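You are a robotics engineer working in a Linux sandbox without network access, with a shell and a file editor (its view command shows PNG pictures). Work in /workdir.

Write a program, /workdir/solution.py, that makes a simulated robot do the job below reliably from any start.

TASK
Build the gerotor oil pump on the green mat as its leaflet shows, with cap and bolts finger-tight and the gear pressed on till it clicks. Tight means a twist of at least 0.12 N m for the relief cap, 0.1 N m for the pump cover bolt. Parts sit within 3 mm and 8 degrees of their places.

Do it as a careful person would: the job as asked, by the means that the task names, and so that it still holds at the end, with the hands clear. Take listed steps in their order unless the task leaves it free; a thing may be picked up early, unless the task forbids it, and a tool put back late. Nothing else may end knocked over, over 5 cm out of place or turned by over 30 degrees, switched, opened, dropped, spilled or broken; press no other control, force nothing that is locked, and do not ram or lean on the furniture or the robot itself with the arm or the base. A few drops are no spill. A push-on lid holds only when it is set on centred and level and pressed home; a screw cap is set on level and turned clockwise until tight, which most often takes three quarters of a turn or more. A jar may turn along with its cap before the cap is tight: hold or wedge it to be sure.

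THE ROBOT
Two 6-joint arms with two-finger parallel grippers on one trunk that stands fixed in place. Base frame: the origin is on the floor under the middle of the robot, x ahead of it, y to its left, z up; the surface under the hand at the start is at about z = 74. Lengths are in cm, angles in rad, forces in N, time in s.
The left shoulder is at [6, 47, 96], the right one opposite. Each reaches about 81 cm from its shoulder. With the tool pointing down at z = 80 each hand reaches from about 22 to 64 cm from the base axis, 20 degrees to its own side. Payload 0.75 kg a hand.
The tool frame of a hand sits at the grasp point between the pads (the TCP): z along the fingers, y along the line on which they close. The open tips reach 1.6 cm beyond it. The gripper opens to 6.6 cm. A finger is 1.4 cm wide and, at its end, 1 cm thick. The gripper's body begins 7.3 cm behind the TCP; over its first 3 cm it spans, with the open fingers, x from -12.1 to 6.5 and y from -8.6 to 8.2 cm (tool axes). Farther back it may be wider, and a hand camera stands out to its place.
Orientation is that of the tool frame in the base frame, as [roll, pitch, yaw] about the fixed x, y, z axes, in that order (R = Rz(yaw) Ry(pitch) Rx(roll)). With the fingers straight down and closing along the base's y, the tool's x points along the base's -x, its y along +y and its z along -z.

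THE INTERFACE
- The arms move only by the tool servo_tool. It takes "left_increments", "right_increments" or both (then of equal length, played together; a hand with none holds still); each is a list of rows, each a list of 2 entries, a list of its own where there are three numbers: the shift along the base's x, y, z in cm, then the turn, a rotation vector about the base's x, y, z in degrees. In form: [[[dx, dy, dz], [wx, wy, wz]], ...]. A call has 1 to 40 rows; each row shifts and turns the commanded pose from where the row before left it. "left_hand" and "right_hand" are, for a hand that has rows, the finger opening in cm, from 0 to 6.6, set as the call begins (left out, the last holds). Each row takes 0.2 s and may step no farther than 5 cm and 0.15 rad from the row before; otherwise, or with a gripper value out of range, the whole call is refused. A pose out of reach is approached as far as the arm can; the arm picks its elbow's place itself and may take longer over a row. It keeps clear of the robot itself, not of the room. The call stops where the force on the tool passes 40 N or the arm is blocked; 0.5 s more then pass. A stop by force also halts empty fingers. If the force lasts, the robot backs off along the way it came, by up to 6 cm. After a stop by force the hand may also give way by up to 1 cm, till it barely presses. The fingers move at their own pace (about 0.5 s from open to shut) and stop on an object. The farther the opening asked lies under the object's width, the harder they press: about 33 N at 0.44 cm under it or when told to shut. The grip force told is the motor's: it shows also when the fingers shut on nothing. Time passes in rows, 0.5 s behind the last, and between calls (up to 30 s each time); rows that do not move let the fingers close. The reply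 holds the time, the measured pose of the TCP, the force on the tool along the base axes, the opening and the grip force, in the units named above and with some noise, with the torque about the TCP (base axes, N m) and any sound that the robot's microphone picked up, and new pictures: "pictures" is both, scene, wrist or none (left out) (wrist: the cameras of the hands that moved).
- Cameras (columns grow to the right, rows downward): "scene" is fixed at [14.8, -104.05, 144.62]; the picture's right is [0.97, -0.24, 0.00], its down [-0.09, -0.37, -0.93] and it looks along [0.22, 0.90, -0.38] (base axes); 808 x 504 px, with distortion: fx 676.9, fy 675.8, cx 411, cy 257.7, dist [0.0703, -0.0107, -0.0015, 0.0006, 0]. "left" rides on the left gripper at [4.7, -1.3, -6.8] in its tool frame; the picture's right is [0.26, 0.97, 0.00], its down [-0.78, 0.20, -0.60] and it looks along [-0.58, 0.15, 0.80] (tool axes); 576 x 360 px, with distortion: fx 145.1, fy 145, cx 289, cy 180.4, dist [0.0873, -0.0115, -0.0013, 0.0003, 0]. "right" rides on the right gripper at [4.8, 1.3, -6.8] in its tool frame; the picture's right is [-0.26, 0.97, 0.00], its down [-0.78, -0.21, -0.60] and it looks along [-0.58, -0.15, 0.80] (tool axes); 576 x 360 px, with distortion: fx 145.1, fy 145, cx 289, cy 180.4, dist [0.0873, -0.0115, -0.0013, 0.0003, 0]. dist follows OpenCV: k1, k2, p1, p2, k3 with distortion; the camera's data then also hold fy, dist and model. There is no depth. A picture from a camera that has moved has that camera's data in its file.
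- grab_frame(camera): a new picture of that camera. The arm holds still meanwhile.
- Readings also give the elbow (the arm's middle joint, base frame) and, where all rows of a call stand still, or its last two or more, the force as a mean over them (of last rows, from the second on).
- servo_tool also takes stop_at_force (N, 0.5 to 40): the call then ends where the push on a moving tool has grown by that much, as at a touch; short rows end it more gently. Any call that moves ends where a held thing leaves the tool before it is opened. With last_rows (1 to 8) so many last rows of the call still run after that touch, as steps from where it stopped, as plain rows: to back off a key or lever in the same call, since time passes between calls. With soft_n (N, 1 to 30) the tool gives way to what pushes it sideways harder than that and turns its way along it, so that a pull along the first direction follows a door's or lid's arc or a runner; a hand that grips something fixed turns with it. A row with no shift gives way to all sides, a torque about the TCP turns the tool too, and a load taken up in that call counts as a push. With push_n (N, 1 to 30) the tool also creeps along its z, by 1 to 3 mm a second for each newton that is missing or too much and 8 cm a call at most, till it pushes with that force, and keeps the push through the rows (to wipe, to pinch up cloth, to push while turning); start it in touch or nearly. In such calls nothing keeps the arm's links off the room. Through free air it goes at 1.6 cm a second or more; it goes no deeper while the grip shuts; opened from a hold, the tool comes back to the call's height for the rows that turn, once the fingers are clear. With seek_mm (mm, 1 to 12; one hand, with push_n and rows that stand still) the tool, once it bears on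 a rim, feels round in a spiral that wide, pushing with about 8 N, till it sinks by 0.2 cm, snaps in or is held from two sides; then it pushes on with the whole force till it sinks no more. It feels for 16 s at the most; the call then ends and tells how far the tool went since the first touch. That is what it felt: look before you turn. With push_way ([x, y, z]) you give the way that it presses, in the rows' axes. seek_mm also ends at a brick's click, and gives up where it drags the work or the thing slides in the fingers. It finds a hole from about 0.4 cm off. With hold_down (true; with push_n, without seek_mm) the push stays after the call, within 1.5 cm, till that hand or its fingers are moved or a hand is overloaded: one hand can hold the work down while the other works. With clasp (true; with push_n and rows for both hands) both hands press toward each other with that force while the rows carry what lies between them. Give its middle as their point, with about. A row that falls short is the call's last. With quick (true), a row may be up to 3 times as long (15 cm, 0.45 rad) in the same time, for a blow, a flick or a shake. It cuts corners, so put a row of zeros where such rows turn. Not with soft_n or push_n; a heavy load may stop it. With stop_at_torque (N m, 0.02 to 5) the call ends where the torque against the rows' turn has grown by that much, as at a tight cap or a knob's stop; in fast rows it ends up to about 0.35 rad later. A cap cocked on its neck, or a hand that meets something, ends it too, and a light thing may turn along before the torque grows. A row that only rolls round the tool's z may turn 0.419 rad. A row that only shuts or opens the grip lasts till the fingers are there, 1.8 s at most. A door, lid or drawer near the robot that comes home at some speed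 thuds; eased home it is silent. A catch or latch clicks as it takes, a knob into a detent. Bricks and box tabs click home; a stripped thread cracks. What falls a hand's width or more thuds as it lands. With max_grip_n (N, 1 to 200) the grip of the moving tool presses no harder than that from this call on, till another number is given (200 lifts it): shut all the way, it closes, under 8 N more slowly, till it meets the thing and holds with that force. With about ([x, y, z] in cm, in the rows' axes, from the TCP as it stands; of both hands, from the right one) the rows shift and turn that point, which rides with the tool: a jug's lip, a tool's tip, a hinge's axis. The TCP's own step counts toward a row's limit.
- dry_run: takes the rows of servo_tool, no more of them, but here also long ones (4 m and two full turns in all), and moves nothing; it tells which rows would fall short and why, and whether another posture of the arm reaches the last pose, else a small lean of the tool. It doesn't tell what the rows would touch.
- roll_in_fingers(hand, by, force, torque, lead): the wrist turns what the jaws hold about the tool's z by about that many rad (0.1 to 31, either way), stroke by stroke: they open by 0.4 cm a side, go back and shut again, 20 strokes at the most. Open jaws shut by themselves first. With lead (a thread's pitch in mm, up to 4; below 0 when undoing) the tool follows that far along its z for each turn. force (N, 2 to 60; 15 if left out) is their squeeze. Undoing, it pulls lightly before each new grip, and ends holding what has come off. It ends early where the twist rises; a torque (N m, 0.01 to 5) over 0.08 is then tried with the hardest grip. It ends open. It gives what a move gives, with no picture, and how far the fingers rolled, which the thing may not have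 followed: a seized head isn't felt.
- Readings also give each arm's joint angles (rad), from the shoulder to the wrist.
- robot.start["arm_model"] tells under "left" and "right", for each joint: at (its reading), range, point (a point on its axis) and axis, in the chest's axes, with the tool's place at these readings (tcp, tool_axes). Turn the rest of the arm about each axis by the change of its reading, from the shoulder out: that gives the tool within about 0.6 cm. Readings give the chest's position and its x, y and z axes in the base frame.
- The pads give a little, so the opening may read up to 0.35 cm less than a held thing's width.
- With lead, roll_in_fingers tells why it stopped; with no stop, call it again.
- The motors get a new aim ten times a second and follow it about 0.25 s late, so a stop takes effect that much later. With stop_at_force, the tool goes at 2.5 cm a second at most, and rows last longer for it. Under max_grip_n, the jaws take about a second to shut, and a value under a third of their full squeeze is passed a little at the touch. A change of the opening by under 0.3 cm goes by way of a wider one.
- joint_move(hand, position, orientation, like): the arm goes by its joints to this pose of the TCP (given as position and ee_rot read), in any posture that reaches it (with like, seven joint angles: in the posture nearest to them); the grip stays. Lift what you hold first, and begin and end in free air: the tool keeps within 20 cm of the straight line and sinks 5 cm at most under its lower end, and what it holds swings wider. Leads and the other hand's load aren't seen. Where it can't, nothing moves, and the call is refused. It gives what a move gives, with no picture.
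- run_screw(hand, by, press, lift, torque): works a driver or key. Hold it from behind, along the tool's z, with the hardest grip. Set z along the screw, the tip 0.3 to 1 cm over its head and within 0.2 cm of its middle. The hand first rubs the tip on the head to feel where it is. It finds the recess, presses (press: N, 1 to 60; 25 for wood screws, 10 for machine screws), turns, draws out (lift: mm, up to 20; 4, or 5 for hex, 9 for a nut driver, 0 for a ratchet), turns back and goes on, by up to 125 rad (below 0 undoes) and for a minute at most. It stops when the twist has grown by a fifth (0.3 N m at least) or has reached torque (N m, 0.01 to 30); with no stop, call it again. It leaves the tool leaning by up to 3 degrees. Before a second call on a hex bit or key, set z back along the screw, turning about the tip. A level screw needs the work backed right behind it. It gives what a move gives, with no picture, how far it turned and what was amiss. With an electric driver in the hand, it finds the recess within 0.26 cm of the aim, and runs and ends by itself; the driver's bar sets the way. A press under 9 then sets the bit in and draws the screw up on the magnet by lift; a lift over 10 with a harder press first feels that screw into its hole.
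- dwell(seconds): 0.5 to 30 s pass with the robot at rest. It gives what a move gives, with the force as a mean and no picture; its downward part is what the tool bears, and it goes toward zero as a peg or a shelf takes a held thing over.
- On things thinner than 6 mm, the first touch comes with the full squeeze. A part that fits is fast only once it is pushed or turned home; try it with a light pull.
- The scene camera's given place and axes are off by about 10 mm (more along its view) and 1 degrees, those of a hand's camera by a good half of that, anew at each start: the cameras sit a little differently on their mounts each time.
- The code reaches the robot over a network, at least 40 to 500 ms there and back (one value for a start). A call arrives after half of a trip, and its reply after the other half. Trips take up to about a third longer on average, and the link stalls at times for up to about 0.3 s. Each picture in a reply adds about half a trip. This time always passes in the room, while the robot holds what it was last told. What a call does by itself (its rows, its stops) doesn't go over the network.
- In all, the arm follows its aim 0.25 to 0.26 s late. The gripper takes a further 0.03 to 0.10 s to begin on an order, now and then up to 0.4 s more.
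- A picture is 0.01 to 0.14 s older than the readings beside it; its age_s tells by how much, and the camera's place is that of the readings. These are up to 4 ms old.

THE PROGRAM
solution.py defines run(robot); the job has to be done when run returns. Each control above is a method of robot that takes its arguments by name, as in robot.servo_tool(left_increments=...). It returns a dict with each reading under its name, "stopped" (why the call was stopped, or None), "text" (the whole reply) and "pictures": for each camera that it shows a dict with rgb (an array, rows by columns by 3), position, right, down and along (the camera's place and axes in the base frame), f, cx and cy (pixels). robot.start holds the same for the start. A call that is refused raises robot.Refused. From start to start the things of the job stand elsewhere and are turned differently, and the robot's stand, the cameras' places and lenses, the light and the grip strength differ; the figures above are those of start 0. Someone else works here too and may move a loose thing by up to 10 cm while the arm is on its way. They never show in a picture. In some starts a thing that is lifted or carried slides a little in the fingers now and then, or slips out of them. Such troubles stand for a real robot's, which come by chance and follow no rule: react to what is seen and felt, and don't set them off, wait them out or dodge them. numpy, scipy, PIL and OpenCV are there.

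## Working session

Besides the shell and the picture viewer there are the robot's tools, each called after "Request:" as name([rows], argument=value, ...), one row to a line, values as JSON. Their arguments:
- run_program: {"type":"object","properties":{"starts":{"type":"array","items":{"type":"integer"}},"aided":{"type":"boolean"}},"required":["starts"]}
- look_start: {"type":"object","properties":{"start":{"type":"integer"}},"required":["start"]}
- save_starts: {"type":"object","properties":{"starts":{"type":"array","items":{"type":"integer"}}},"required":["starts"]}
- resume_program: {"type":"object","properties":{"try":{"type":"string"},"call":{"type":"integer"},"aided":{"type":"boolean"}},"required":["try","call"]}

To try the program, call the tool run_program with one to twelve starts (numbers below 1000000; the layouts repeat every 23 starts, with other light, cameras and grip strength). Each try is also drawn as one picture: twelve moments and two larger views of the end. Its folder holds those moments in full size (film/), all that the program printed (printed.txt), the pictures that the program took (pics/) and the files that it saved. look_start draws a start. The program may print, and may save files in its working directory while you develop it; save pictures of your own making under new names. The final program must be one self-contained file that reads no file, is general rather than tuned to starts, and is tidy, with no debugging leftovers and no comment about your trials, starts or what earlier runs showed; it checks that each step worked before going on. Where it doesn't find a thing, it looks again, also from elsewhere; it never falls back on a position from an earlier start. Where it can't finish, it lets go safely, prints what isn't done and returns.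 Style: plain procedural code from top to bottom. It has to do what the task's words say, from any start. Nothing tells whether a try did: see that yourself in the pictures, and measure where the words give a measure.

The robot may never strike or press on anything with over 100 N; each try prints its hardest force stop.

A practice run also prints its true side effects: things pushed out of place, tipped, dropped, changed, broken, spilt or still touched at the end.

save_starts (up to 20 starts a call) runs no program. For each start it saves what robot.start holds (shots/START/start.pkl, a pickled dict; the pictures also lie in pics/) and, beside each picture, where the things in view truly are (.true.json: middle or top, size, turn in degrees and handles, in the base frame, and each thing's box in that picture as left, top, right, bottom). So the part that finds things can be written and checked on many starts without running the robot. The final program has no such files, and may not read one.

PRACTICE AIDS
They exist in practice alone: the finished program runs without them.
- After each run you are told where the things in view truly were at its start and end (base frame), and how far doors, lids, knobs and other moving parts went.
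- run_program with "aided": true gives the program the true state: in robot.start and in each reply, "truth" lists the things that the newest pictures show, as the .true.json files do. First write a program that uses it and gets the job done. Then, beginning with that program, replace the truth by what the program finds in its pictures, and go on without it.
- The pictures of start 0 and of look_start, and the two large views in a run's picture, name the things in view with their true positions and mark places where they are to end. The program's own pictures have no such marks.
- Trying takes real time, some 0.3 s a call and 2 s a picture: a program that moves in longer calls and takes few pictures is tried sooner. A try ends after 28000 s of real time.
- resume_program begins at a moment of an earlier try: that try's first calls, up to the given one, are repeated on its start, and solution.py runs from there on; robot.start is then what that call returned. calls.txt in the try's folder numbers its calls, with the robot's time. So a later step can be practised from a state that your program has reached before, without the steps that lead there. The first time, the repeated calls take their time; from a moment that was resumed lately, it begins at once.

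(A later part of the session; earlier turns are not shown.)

Request:
run_program(starts=[1035,1036,1037,1038,1039,1040,1041,1042,1043,1044])

```text
start 1035: the program ran to its end; ended at 2146 s after 1364 calls; force stops 0; side effects: none; picture: runs/042_start1035/film.png
truly, at the start (base frame, cm): pump body middle [50.9, -5.9, 76.0], turned 86.0 degrees; outer rotor middle [65.4, -5.4, 74.7], turned 160.0 degrees; inner rotor with shaft middle [37.5, 15.1, 78.2], turned -65.0 degrees; pump cover middle [62.2, 15.3, 75.0], turned -110.0 degrees; brass relief plunger middle [58.8, -18.2, 74.8], turned 1.0 degrees; red relief spring middle [37.5, -4.5, 76.1], turned -90.0 degrees; pump cover bolt middle [37.5, 7.0, 75.8], turned -90.0 degrees; pump cover bolt middle [37.5, 1.5, 75.8], turned -90.0 degrees; relief cap middle [44.1, -16.2, 74.9], turned 18.0 degrees; drive gear middle [46.5, 9.9, 74.9], turned -49.0 degrees; fuel injector middle [42.8, -27.2, 78.3], turned -90.0 degrees; fuel injector middle [42.8, -32.2, 78.3], turned -90.0 degrees; injector grommet middle [36.0, -26.8, 74.7], turned -90.0 degrees; injector grommet middle [36.0, -31.8, 74.7], turned -90.0 degrees; fuel injector middle [42.8, -37.2, 78.3], turned -90.0 degrees; injector grommet middle [36.0, -36.8, 74.7], turned -90.0 degrees
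truly, at the end (base frame, cm): pump body middle [46.9, 16.2, 76.0], turned 59.0 degrees; inner rotor with shaft middle [47.7, 15.7, 77.6], turned -68.0 degrees; pump cover middle [47.7, 15.7, 77.8], turned -121.0 degrees; pump cover bolt middle [45.2, 11.4, 77.3], turned -144.0 degrees; pump cover bolt middle [50.3, 19.8, 77.3], turned -21.0 degrees; relief cap middle [42.8, 18.6, 78.2], turned -131.0 degrees; drive gear middle [47.7, 15.7, 79.8], turned -4.0 degrees; fuel injector middle [42.8, -32.2, 78.3], turned -90.0 degrees; fuel injector middle [42.8, -37.2, 78.3], turned -90.0 degrees; injector grommet middle [36.0, -31.8, 74.7], turned -90.0 degrees; injector grommet middle [36.0, -36.8, 74.7], turned -90.0 degrees; fuel injector middle [42.8, -27.2, 78.3], turned -90.0 degrees; injector grommet middle [36.0, -26.8, 74.7], turned -90.0 degrees; fuel injector middle [42.8, -42.2, 78.3], turned -90.0 degrees; injector grommet middle [36.0, -41.8, 74.7], turned -90.0 degrees; rail spacer middle [36.0, -47.3, 76.0], turned -90.0 degrees
Trouble: the body met something as it was set down
Trouble: the body slipped out of the fingers
The pump is built.

start 1036: the program ran to its end; ended at 1634 s after 940 calls; force stops 0; side effects: none; picture: runs/042_start1036/film.png
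truly, at the start (base frame, cm): pump body middle [56.5, -13.0, 76.0], turned -64.0 degrees; outer rotor middle [49.4, 1.6, 74.7], turned 7.0 degrees; inner rotor with shaft middle [37.5, 5.1, 78.2], turned -65.0 degrees; pump cover middle [64.3, 3.8, 75.0], turned -67.0 degrees; brass relief plunger middle [31.9, 2.4, 74.8], turned 33.0 degrees; red relief spring middle [37.5, -14.4, 76.1], turned -90.0 degrees; pump cover bolt middle [37.5, -2.9, 75.8], turned -90.0 degrees; pump cover bolt middle [37.5, -8.4, 75.8], turned -90.0 degrees; relief cap middle [42.1, -17.9, 74.9], turned 178.0 degrees; drive gear middle [48.7, -29.7, 74.9], turned 124.0 degrees; fuel injector middle [42.8, -37.2, 78.3], turned -90.0 degrees; injector grommet middle [36.0, -36.7, 74.7], turned -90.0 degrees; fuel injector middle [42.8, -42.2, 78.3], turned -90.0 degrees; injector grommet middle [36.0, -41.7, 74.7], turned -90.0 degrees; fuel injector middle [42.8, -47.2, 78.3], turned -90.0 degrees; injector grommet middle [36.0, -46.7, 74.7], turned -90.0 degrees
truly, at the end (base frame, cm): pump body middle [49.7, -22.0, 76.0], turned 105.0 degrees; outer rotor middle [50.7, -21.5, 76.1], turned -35.0 degrees; inner rotor with shaft middle [50.7, -21.8, 77.6], turned -71.0 degrees; pump cover middle [50.7, -21.8, 77.8], turned -75.0 degrees; pump cover bolt middle [52.0, -26.5, 77.3], turned 143.0 degrees; pump cover bolt middle [49.5, -17.0, 77.3], turned -115.0 degrees; relief cap middle [45.1, -23.3, 78.2], turned -13.0 degrees; drive gear middle [50.7, -21.8, 79.8], turned 104.0 degrees; fuel injector middle [42.8, -37.2, 78.3], turned -90.0 degrees; injector grommet middle [36.0, -36.7, 74.7], turned -90.0 degrees; fuel injector middle [42.8, -42.2, 78.3], turned -90.0 degrees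; injector grommet middle [36.0, -41.7, 74.7], turned -90.0 degrees; injector grommet middle [36.0, -46.7, 74.7], turned -90.0 degrees; fuel injector middle [42.8, -47.2, 78.3], turned -90.0 degrees; injector grommet middle [36.0, -51.7, 74.7], turned -90.0 degrees; fuel injector middle [42.8, -52.2, 78.3], turned -90.0 degrees
Trouble: the outer rotor slipped out of the fingers
Trouble: the cover slipped out of the fingers
The pump is built.

start 1037: the program ran to its end; ended at 1641 s after 1106 calls; force stops 0; side effects: none; picture: runs/042_start1037/film.png
truly, at the start (base frame, cm): pump body middle [42.2, -2.8, 76.0], turned 175.0 degrees; outer rotor middle [50.7, 9.5, 74.7], turned -153.0 degrees; inner rotor with shaft middle [32.5, 15.1, 78.2], turned -65.0 degrees; pump cover middle [62.2, 13.5, 75.0], turned 102.0 degrees; brass relief plunger middle [52.3, 0.3, 74.8], turned -43.0 degrees; red relief spring middle [32.5, -4.4, 76.1], turned -90.0 degrees; pump cover bolt middle [32.5, 7.1, 75.8], turned -90.0 degrees; pump cover bolt middle [32.5, 1.6, 75.8], turned -90.0 degrees; relief cap middle [27.3, -8.9, 74.9], turned 59.0 degrees; drive gear middle [55.3, -13.4, 74.9], turned 33.0 degrees; fuel injector middle [37.8, -27.2, 78.3], turned -90.0 degrees; injector grommet middle [31.0, -26.7, 74.7], turned -90.0 degrees; fuel injector middle [37.8, -32.2, 78.3], turned -90.0 degrees; injector grommet middle [31.0, -31.7, 74.7], turned -90.0 degrees; fuel injector middle [37.8, -37.2, 78.3], turned -90.0 degrees; injector grommet middle [31.0, -36.7, 74.7], turned -90.0 degrees
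truly, at the end (base frame, cm): pump body middle [41.6, 16.0, 76.0], turned 52.0 degrees; inner rotor with shaft middle [42.4, 15.4, 77.6], turned -63.0 degrees; pump cover middle [42.5, 15.4, 77.8], turned 52.0 degrees; pump cover bolt middle [39.4, 11.5, 77.3], turned -151.0 degrees; pump cover bolt middle [45.4, 19.2, 77.3], turned -44.0 degrees; relief cap middle [37.8, 18.9, 78.2], turned 29.0 degrees; drive gear middle [42.4, 15.4, 79.8], turned 72.0 degrees; fuel injector middle [37.8, -32.2, 78.3], turned -90.0 degrees; fuel injector middle [37.8, -37.2, 78.3], turned -90.0 degrees; fuel injector middle [37.8, -27.2, 78.3], turned -90.0 degrees; fuel injector middle [37.8, -42.2, 78.3], turned -90.0 degrees; injector grommet middle [31.0, -31.7, 74.7], turned -90.0 degrees; injector grommet middle [31.0, -36.7, 74.7], turned -90.0 degrees; injector grommet middle [31.0, -26.7, 74.7], turned -90.0 degrees; injector grommet middle [31.0, -41.7, 74.7], turned -90.0 degrees; rail spacer middle [31.0, -47.2, 76.0], turned -90.0 degrees
Trouble: the outer rotor slipped out of the fingers
The pump is built.

start 1038: the program ran to its end; ended at 1889 s after 960 calls; force stops 0; side effects: none; picture: runs/042_start1038/film.png
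truly, at the start (base frame, cm): pump body middle [53.2, -5.2, 76.0], turned -47.0 degrees; outer rotor middle [41.0, 10.5, 74.7], turned -121.0 degrees; inner rotor with shaft middle [32.5, 10.1, 78.2], turned -65.0 degrees; pump cover middle [62.3, 13.1, 75.0], turned 45.0 degrees; brass relief plunger middle [51.3, 5.7, 74.8], turned 85.0 degrees; red relief spring middle [32.5, -9.4, 76.1], turned -90.0 degrees; pump cover bolt middle [32.5, 2.1, 75.8], turned -90.0 degrees; pump cover bolt middle [32.5, -3.4, 75.8], turned -90.0 degrees; relief cap middle [53.3, -19.8, 74.9], turned 21.0 degrees; drive gear middle [42.7, -21.7, 74.9], turned 121.0 degrees; fuel injector middle [37.8, -32.2, 78.3], turned -90.0 degrees; injector grommet middle [31.0, -31.7, 74.7], turned -90.0 degrees; fuel injector middle [37.8, -37.2, 78.3], turned -90.0 degrees; injector grommet middle [31.0, -36.7, 74.7], turned -90.0 degrees; fuel injector middle [37.8, -42.2, 78.3], turned -90.0 degrees; injector grommet middle [31.0, -41.7, 74.7], turned -90.0 degrees
truly, at the end (base frame, cm): pump body middle [42.3, -12.4, 76.0], turned 101.0 degrees; outer rotor middle [43.2, -11.9, 76.1], turned -145.0 degrees; pump cover middle [43.3, -12.2, 77.8], turned 101.0 degrees; pump cover bolt middle [44.2, -17.0, 77.3], turned 137.0 degrees; pump cover bolt middle [42.4, -7.4, 77.3], turned -104.0 degrees; relief cap middle [37.6, -13.3, 78.2], turned 132.0 degrees; drive gear middle [43.3, -12.2, 79.8], turned 101.0 degrees; fuel injector middle [37.8, -32.2, 78.3], turned -90.0 degrees; fuel injector middle [37.8, -37.2, 78.3], turned -90.0 degrees; fuel injector middle [37.8, -42.2, 78.3], turned -90.0 degrees; injector grommet middle [31.0, -31.7, 74.7], turned -90.0 degrees; injector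 grommet middle [31.0, -36.7, 74.7], turned -90.0 degrees; injector grommet middle [31.0, -41.7, 74.7], turned -90.0 degrees; fuel injector middle [37.8, -47.2, 78.3], turned -90.0 degrees; injector grommet middle [31.0, -46.7, 74.7], turned -90.0 degrees; rail spacer middle [31.0, -52.2, 76.0], turned -90.0 degrees
The pump is built.

start 1039: the program ran to its end; ended at 1532 s after 1107 calls; force stops 0; side effects: none; picture: runs/042_start1039/film.png
truly, at the start (base frame, cm): pump body middle [51.5, -14.1, 76.0], turned 50.0 degrees; outer rotor middle [44.6, 2.9, 74.7], turned 19.0 degrees; inner rotor with shaft middle [37.5, 5.1, 78.2], turned -65.0 degrees; pump cover middle [56.0, 3.2, 75.0], turned 65.0 degrees; brass relief plunger middle [32.9, 0.4, 74.8], turned -18.0 degrees; red relief spring middle [37.5, -14.4, 76.1], turned -90.0 degrees; pump cover bolt middle [37.5, -2.9, 75.8], turned -90.0 degrees; pump cover bolt middle [37.5, -8.4, 75.8], turned -90.0 degrees; relief cap middle [64.0, -16.4, 74.9], turned -99.0 degrees; drive gear middle [55.3, -30.2, 74.9], turned 48.0 degrees; fuel injector middle [42.8, -37.2, 78.3], turned -90.0 degrees; injector grommet middle [36.0, -36.7, 74.7], turned -90.0 degrees; fuel injector middle [42.8, -42.2, 78.3], turned -90.0 degrees; injector grommet middle [36.0, -41.7, 74.7], turned -90.0 degrees; fuel injector middle [42.8, -47.2, 78.3], turned -90.0 degrees; injector grommet middle [36.0, -46.7, 74.7], turned -90.0 degrees
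truly, at the end (base frame, cm): pump body middle [44.9, -22.6, 76.0], turned 3.0 degrees; inner rotor with shaft middle [44.9, -23.7, 77.6], turned -125.0 degrees; pump cover middle [44.9, -23.7, 77.8], turned 3.0 degrees; pump cover bolt middle [40.0, -23.9, 77.3], turned -40.0 degrees; pump cover bolt middle [49.8, -23.4, 77.3], turned -155.0 degrees; relief cap middle [44.6, -17.9, 78.2], turned -78.0 degrees; drive gear middle [44.9, -23.7, 79.8], turned 62.0 degrees; fuel injector middle [42.8, -37.2, 78.3], turned -90.0 degrees; injector grommet middle [36.0, -36.7, 74.7], turned -90.0 degrees; injector grommet middle [36.0, -41.7, 74.7], turned -90.0 degrees; fuel injector middle [42.8, -42.2, 78.3], turned -90.0 degrees; injector grommet middle [36.0, -46.7, 74.7], turned -90.0 degrees; fuel injector middle [42.8, -47.2, 78.3], turned -90.0 degrees; injector grommet middle [36.0, -51.7, 74.7], turned -90.0 degrees; fuel injector middle [42.8, -52.2, 78.3], turned -90.0 degrees; rail spacer middle [36.0, -57.2, 76.0], turned -90.0 degrees
The pump is built.

start 1040: the program ran to its end; ended at 1787 s after 1033 calls; force stops 0; side effects: none; picture: runs/042_start1040/film.png
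truly, at the start (base frame, cm): pump body middle [46.7, -17.3, 76.0], turned 105.0 degrees; outer rotor middle [46.1, 12.1, 74.7], turned -124.0 degrees; inner rotor with shaft middle [37.5, 15.1, 78.2], turned -65.0 degrees; pump cover middle [58.0, 2.1, 75.0], turned -119.0 degrees; brass relief plunger middle [61.0, -14.5, 74.8], turned -8.0 degrees; red relief spring middle [37.5, -4.5, 76.1], turned -90.0 degrees; pump cover bolt middle [37.5, 7.0, 75.8], turned -90.0 degrees; pump cover bolt middle [37.5, 1.5, 75.8], turned -90.0 degrees; relief cap middle [48.1, -0.6, 74.9], turned 57.0 degrees; drive gear middle [32.8, -5.5, 74.9], turned -177.0 degrees; fuel injector middle [42.8, -27.2, 78.3], turned -90.0 degrees; fuel injector middle [42.8, -32.2, 78.3], turned -90.0 degrees; fuel injector middle [42.8, -37.2, 78.3], turned -90.0 degrees; injector grommet middle [36.0, -26.8, 74.7], turned -90.0 degrees; injector grommet middle [36.0, -31.8, 74.7], turned -90.0 degrees; fuel injector middle [42.8, -42.2, 78.3], turned -90.0 degrees
truly, at the end (base frame, cm): pump body middle [46.6, -16.9, 76.0], turned 89.0 degrees; outer rotor middle [47.6, -16.5, 76.1], turned -73.0 degrees; inner rotor with shaft middle [47.6, -16.8, 77.6], turned 154.0 degrees; pump cover middle [47.6, -16.8, 77.8], turned -90.0 degrees; pump cover bolt middle [47.5, -21.8, 77.3], turned 97.0 degrees; pump cover bolt middle [47.6, -12.0, 77.3], turned -132.0 degrees; relief cap middle [41.8, -16.8, 78.2], turned -173.0 degrees; drive gear middle [47.6, -16.8, 79.8], turned -151.0 degrees; injector grommet middle [36.0, -31.8, 74.7], turned -90.0 degrees; injector grommet middle [36.0, -36.8, 74.7], turned -90.0 degrees; fuel injector middle [42.8, -32.2, 78.3], turned -90.0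 degrees; injector grommet middle [36.0, -26.8, 74.7], turned -90.0 degrees; fuel injector middle [42.8, -27.2, 78.3], turned -90.0 degrees; injector grommet middle [36.0, -41.8, 74.7], turned -90.0 degrees; fuel injector middle [42.8, -42.2, 78.3], turned -90.0 degrees; rail spacer middle [36.0, -47.3, 76.0], turned -90.0 degrees
Trouble: the cover slipped out of the fingers
The pump is built.

start 1041: the program ran to its end; ended at 1550 s after 997 calls; force stops 0; side effects: none; picture: runs/042_start1041/film.png
truly, at the start (base frame, cm): pump body middle [45.1, 7.1, 76.0], turned 30.0 degrees; outer rotor middle [46.3, 26.2, 74.7], turned -68.0 degrees; inner rotor with shaft middle [32.5, 25.1, 78.2], turned -65.0 degrees; pump cover middle [59.0, 27.4, 75.0], turned 179.0 degrees; brass relief plunger middle [30.6, -6.2, 74.8], turned -97.0 degrees; red relief spring middle [32.5, 5.6, 76.1], turned -90.0 degrees; pump cover bolt middle [32.5, 17.1, 75.8], turned -90.0 degrees; pump cover bolt middle [32.5, 11.6, 75.8], turned -90.0 degrees; relief cap middle [36.9, -11.1, 74.9], turned -17.0 degrees; drive gear middle [45.5, -9.2, 74.9], turned 98.0 degrees; fuel injector middle [37.8, -17.2, 78.3], turned -90.0 degrees; injector grommet middle [31.0, -16.7, 74.7], turned -90.0 degrees; fuel injector middle [37.8, -22.2, 78.3], turned -90.0 degrees; injector grommet middle [31.0, -21.7, 74.7], turned -90.0 degrees; fuel injector middle [37.8, -27.2, 78.3], turned -90.0 degrees; injector grommet middle [31.0, -26.7, 74.7], turned -90.0 degrees
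truly, at the end (base frame, cm): pump body middle [43.5, 14.7, 76.0], turned 22.0 degrees; inner rotor with shaft middle [43.9, 13.7, 77.6], turned -117.0 degrees; pump cover middle [44.0, 13.8, 77.8], turned -158.0 degrees; pump cover bolt middle [39.4, 11.9, 77.3], turned 172.0 degrees; pump cover bolt middle [48.5, 15.6, 77.3], turned -63.0 degrees; relief cap middle [41.8, 19.1, 78.2], turned 112.0 degrees; drive gear middle [43.9, 13.7, 79.8], turned 142.0 degrees; fuel injector middle [37.8, -32.2, 78.3], turned -90.0 degrees; rail spacer middle [31.0, -37.2, 76.0], turned -90.0 degrees; fuel injector middle [37.8, -27.2, 78.3], turned -90.0 degrees; rail spacer middle [31.0, -42.4, 76.0], turned -90.0 degrees; brass pressure sensor middle [38.5, -37.5, 77.8], turned -90.0 degrees; injector grommet middle [31.0, -31.7, 74.7], turned -90.0 degrees; injector grommet middle [31.0, -26.7, 74.7], turned -90.0 degrees; fuel injector middle [37.8, -22.2, 78.3], turned -90.0 degrees; red pulse damper middle [38.5, -43.5, 77.4], turned -90.0 degrees
The pump is built.

start 1042: the program ran to its end; ended at 1415 s after 849 calls; force stops 0; side effects: none; picture: runs/042_start1042/film.png
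truly, at the start (base frame, cm): pump body middle [53.6, 3.4, 76.0], turned -43.0 degrees; outer rotor middle [43.4, 18.2, 74.7], turned 39.0 degrees; inner rotor with shaft middle [32.5, 25.1, 78.2], turned -65.0 degrees; pump cover middle [57.4, 20.6, 75.0], turned 178.0 degrees; brass relief plunger middle [39.9, 10.8, 74.8], turned 180.0 degrees; red relief spring middle [32.5, 5.5, 76.1], turned -90.0 degrees; pump cover bolt middle [32.5, 17.0, 75.8], turned -90.0 degrees; pump cover bolt middle [32.5, 11.5, 75.8], turned -90.0 degrees; relief cap middle [36.5, 4.5, 74.9], turned 60.0 degrees; drive gear middle [37.4, -6.0, 74.9], turned 116.0 degrees; fuel injector middle [37.8, -17.2, 78.3], turned -90.0 degrees; injector grommet middle [31.0, -16.8, 74.7], turned -90.0 degrees; fuel injector middle [37.8, -22.2, 78.3], turned -90.0 degrees; injector grommet middle [31.0, -21.8, 74.7], turned -90.0 degrees; fuel injector middle [37.8, -27.2, 78.3], turned -90.0 degrees; injector grommet middle [31.0, -26.8, 74.7], turned -90.0 degrees
truly, at the end (base frame, cm): pump body middle [42.1, 26.2, 76.0], turned 49.0 degrees; inner rotor with shaft middle [42.8, 25.6, 77.6], turned -65.0 degrees; pump cover middle [42.9, 25.6, 77.8], turned -132.0 degrees; pump cover bolt middle [39.6, 21.9, 77.3], turned -156.0 degrees; pump cover bolt middle [46.0, 29.3, 77.3], turned -42.0 degrees; relief cap middle [38.5, 29.4, 78.2], turned -80.0 degrees; drive gear middle [42.8, 25.6, 79.8], turned 156.0 degrees; rail spacer middle [31.0, -37.3, 76.0], turned -90.0 degrees; fuel injector middle [37.8, -32.2, 78.3], turned -90.0 degrees; rail spacer middle [31.0, -42.5, 76.0], turned -90.0 degrees; fuel injector middle [37.8, -27.2, 78.3], turned -90.0 degrees; injector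 grommet middle [31.0, -31.8, 74.7], turned -90.0 degrees; brass pressure sensor middle [38.5, -37.6, 77.8], turned -90.0 degrees; injector grommet middle [31.0, -26.8, 74.7], turned -90.0 degrees; red pulse damper middle [38.5, -43.6, 77.4], turned -90.0 degrees; fuel injector middle [37.8, -22.2, 78.3], turned -90.0 degrees
The pump is built.

start 1043: the program ran to its end; ended at 1639 s after 1113 calls; force stops 0; side effects: none; picture: runs/042_start1043/film.png
truly, at the start (base frame, cm): pump body middle [52.1, 0.1, 76.0], turned 99.0 degrees; outer rotor middle [40.0, 15.0, 74.7], turned 13.0 degrees; inner rotor with shaft middle [32.5, 20.1, 78.2], turned -65.0 degrees; pump cover middle [59.8, 19.5, 75.0], turned -82.0 degrees; brass relief plunger middle [47.8, -14.3, 74.8], turned 112.0 degrees; red relief spring middle [32.5, 0.5, 76.1], turned -90.0 degrees; pump cover bolt middle [32.5, 12.0, 75.8], turned -90.0 degrees; pump cover bolt middle [32.5, 6.5, 75.8], turned -90.0 degrees; relief cap middle [46.7, 16.1, 74.9], turned 88.0 degrees; drive gear middle [40.1, 5.9, 74.9], turned -86.0 degrees; fuel injector middle [37.8, -22.2, 78.3], turned -90.0 degrees; fuel injector middle [37.8, -27.2, 78.3], turned -90.0 degrees; injector grommet middle [31.0, -21.8, 74.7], turned -90.0 degrees; injector grommet middle [31.0, -26.8, 74.7], turned -90.0 degrees; fuel injector middle [37.8, -32.2, 78.3], turned -90.0 degrees; injector grommet middle [31.0, -31.8, 74.7], turned -90.0 degrees
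truly, at the end (base frame, cm): pump body middle [49.6, 18.7, 76.0], turned 41.0 degrees; inner rotor with shaft middle [50.3, 18.0, 77.6], turned -95.0 degrees; pump cover middle [50.3, 18.0, 77.8], turned -139.0 degrees; pump cover bolt middle [46.6, 14.8, 77.3], turned 175.0 degrees; pump cover bolt middle [54.0, 21.2, 77.3], turned -44.0 degrees; relief cap middle [46.5, 22.4, 78.2], turned -164.0 degrees; drive gear middle [50.3, 18.0, 79.8], turned -41.0 degrees; fuel injector middle [37.8, -32.2, 78.3], turned -90.0 degrees; fuel injector middle [37.8, -37.2, 78.3], turned -90.0 degrees; rail spacer middle [31.0, -42.3, 76.0], turned -90.0 degrees; fuel injector middle [37.8, -27.2, 78.3], turned -90.0 degrees; injector grommet middle [31.0, -36.8, 74.7], turned -90.0 degrees; injector grommet middle [31.0, -31.8, 74.7], turned -90.0 degrees; brass pressure sensor middle [38.5, -42.6, 77.8], turned -90.0 degrees; injector grommet middle [31.0, -26.8, 74.7], turned -90.0 degrees; fuel injector middle [37.8, -22.2, 78.3], turned -90.0 degrees
Trouble: the body slipped out of the fingers
The pump is built.

start 1044: the program ran to its end; ended at 1503 s after 980 calls; force stops 0; side effects: none; picture: runs/042_start1044/film.png
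truly, at the start (base frame, cm): pump body middle [60.2, -24.0, 76.0], turned -155.0 degrees; outer rotor middle [62.8, -3.0, 74.7], turned -127.0 degrees; inner rotor with shaft middle [32.5, 0.1, 78.2], turned -65.0 degrees; pump cover middle [44.6, -19.4, 75.0], turned -88.0 degrees; brass relief plunger middle [38.4, -4.5, 74.8], turned -84.0 degrees; red relief spring middle [32.5, -19.5, 76.1], turned -90.0 degrees; pump cover bolt middle [32.5, -8.0, 75.8], turned -90.0 degrees; pump cover bolt middle [32.5, -13.5, 75.8], turned -90.0 degrees; relief cap middle [61.0, -10.6, 74.9], turned 24.0 degrees; drive gear middle [29.7, -31.8, 74.9], turned -16.0 degrees; fuel injector middle [37.8, -42.2, 78.3], turned -90.0 degrees; fuel injector middle [37.8, -47.2, 78.3], turned -90.0 degrees; injector grommet middle [31.0, -41.8, 74.7], turned -90.0 degrees; fuel injector middle [37.8, -52.2, 78.3], turned -90.0 degrees; injector grommet middle [31.0, -46.8, 74.7], turned -90.0 degrees; injector grommet middle [31.0, -51.8, 74.7], turned -90.0 degrees
truly, at the end (base frame, cm): pump body middle [52.5, -30.4, 76.0], turned 107.0 degrees; outer rotor middle [53.4, -29.8, 76.1], turned -87.0 degrees; inner rotor with shaft middle [53.4, -30.0, 77.6], turned -136.0 degrees; pump cover middle [53.4, -30.1, 77.8], turned -73.0 degrees; pump cover bolt middle [54.9, -34.7, 77.3], turned 174.0 degrees; pump cover bolt middle [52.0, -25.4, 77.3], turned -100.0 degrees; relief cap middle [47.9, -31.8, 78.2], turned -141.0 degrees; drive gear middle [53.4, -30.0, 79.8], turned -28.0 degrees; fuel injector middle [37.8, -42.2, 78.3], turned -90.0 degrees; injector grommet middle [31.0, -41.8, 74.7], turned -90.0 degrees; fuel injector middle [37.8, -47.2, 78.3], turned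 -90.0 degrees; injector grommet middle [31.0, -46.8, 74.7], turned -90.0 degrees; fuel injector middle [37.8, -52.2, 78.3], turned -90.0 degrees; injector grommet middle [31.0, -51.8, 74.7], turned -90.0 degrees; fuel injector middle [37.8, -57.2, 78.3], turned -90.0 degrees; injector grommet middle [31.0, -56.8, 74.7], turned -90.0 degrees
The pump is built.
```

```bash
cd /workdir; cmp solution.py runs/042_start1044/solution.py && echo "same as run 042"; python3 - <<'EOF'
import cv2,numpy as np
out=[]
for s in range(1035,1045):
    im=cv2.imread(f'/workdir/runs/042_start{s}/film.png'); h=im.shape[0]
    a=cv2.resize(im[int(h*.6):],None,fx=.6,fy=.6,interpolation=cv2.INTER_AREA)
    cv2.putText(a,str(s),(4,18),0,.6,(0,0,255),2); out.append(a)
cv2.imwrite('/workdir/v/end.png',np.vstack([np.hstack(out[i:i+2]) for i in range(0,10,2)]))
EOF
grep -h "Trouble" runs/042_start*/printed.txt | sort | uniq -c; grep -c "The pump is built" runs/042_start*/printed.txt
```

```text
same as run 042
      1 Trouble: the body met something as it was set down
      2 Trouble: the body slipped out of the fingers
      2 Trouble: the cover slipped out of the fingers
      2 Trouble: the outer rotor slipped out of the fingers
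runs/042_start1035/printed.txt:1
runs/042_start1036/printed.txt:1
runs/042_start1037/printed.txt:1
runs/042_start1038/printed.txt:1
runs/042_start1039/printed.txt:1
runs/042_start1040/printed.txt:1
runs/042_start1041/printed.txt:1
runs/042_start1042/printed.txt:1
runs/042_start1043/printed.txt:1
runs/042_start1044/printed.txt:1
```

View /workdir/v/end.png

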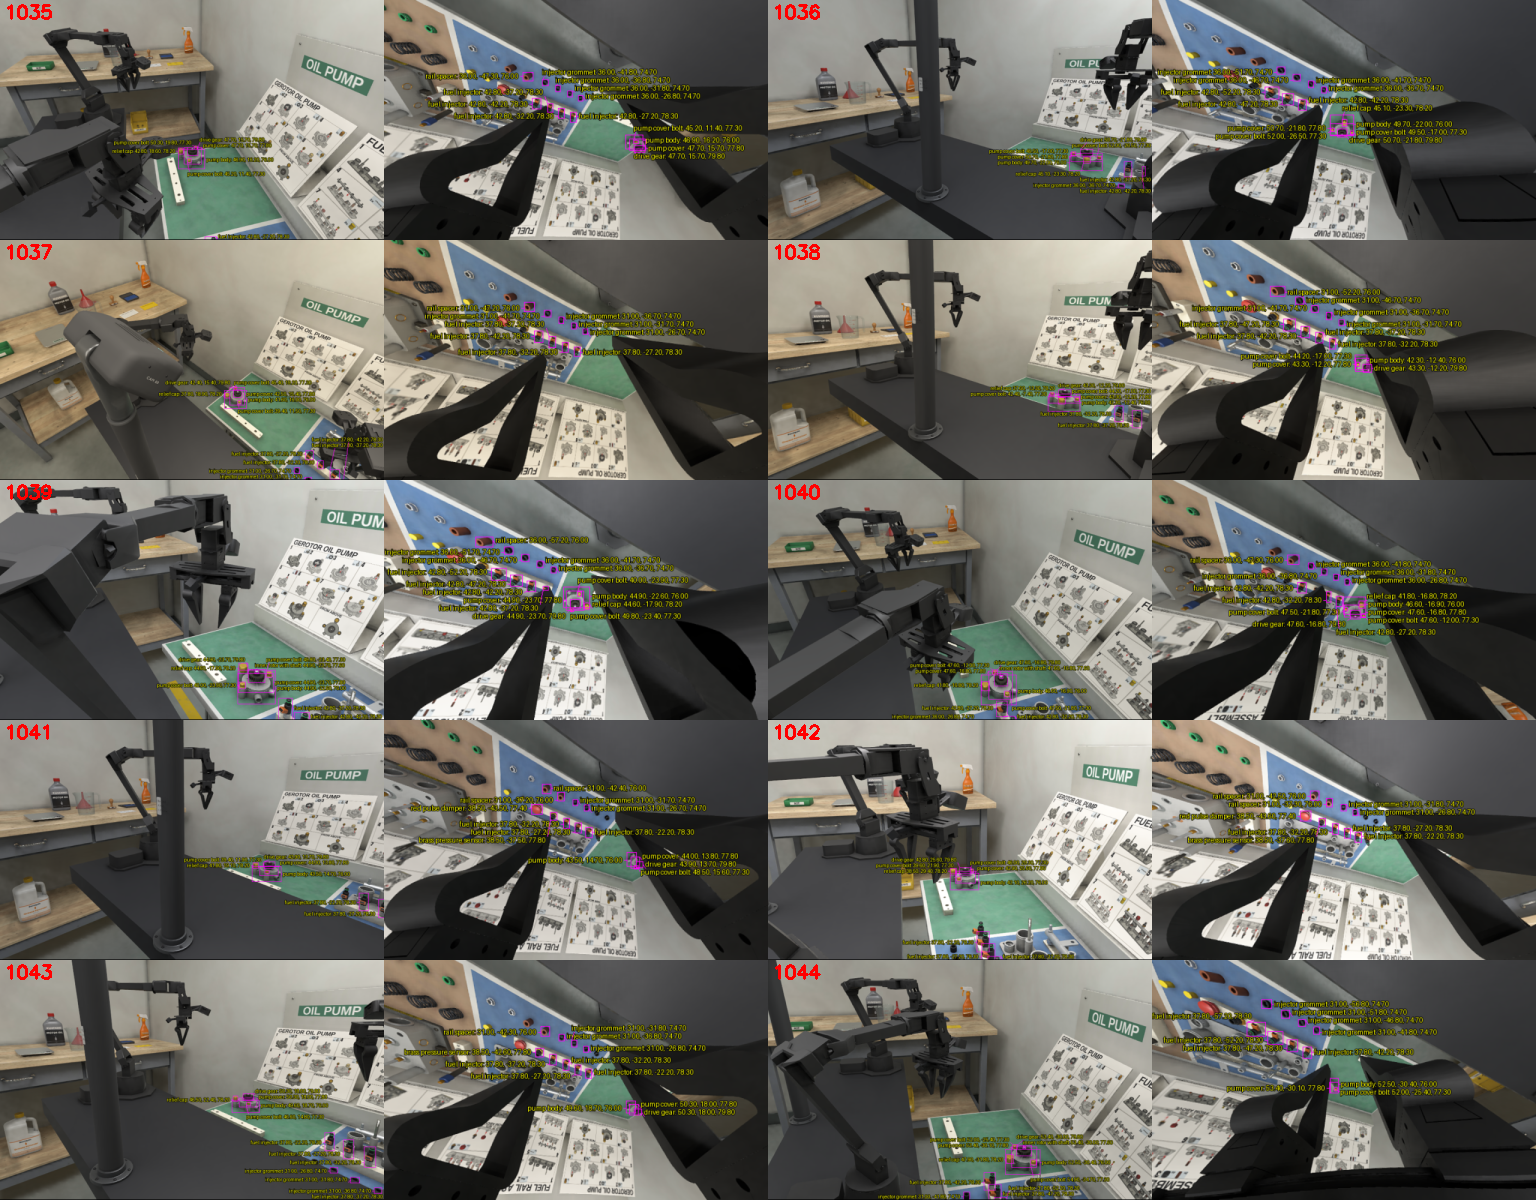

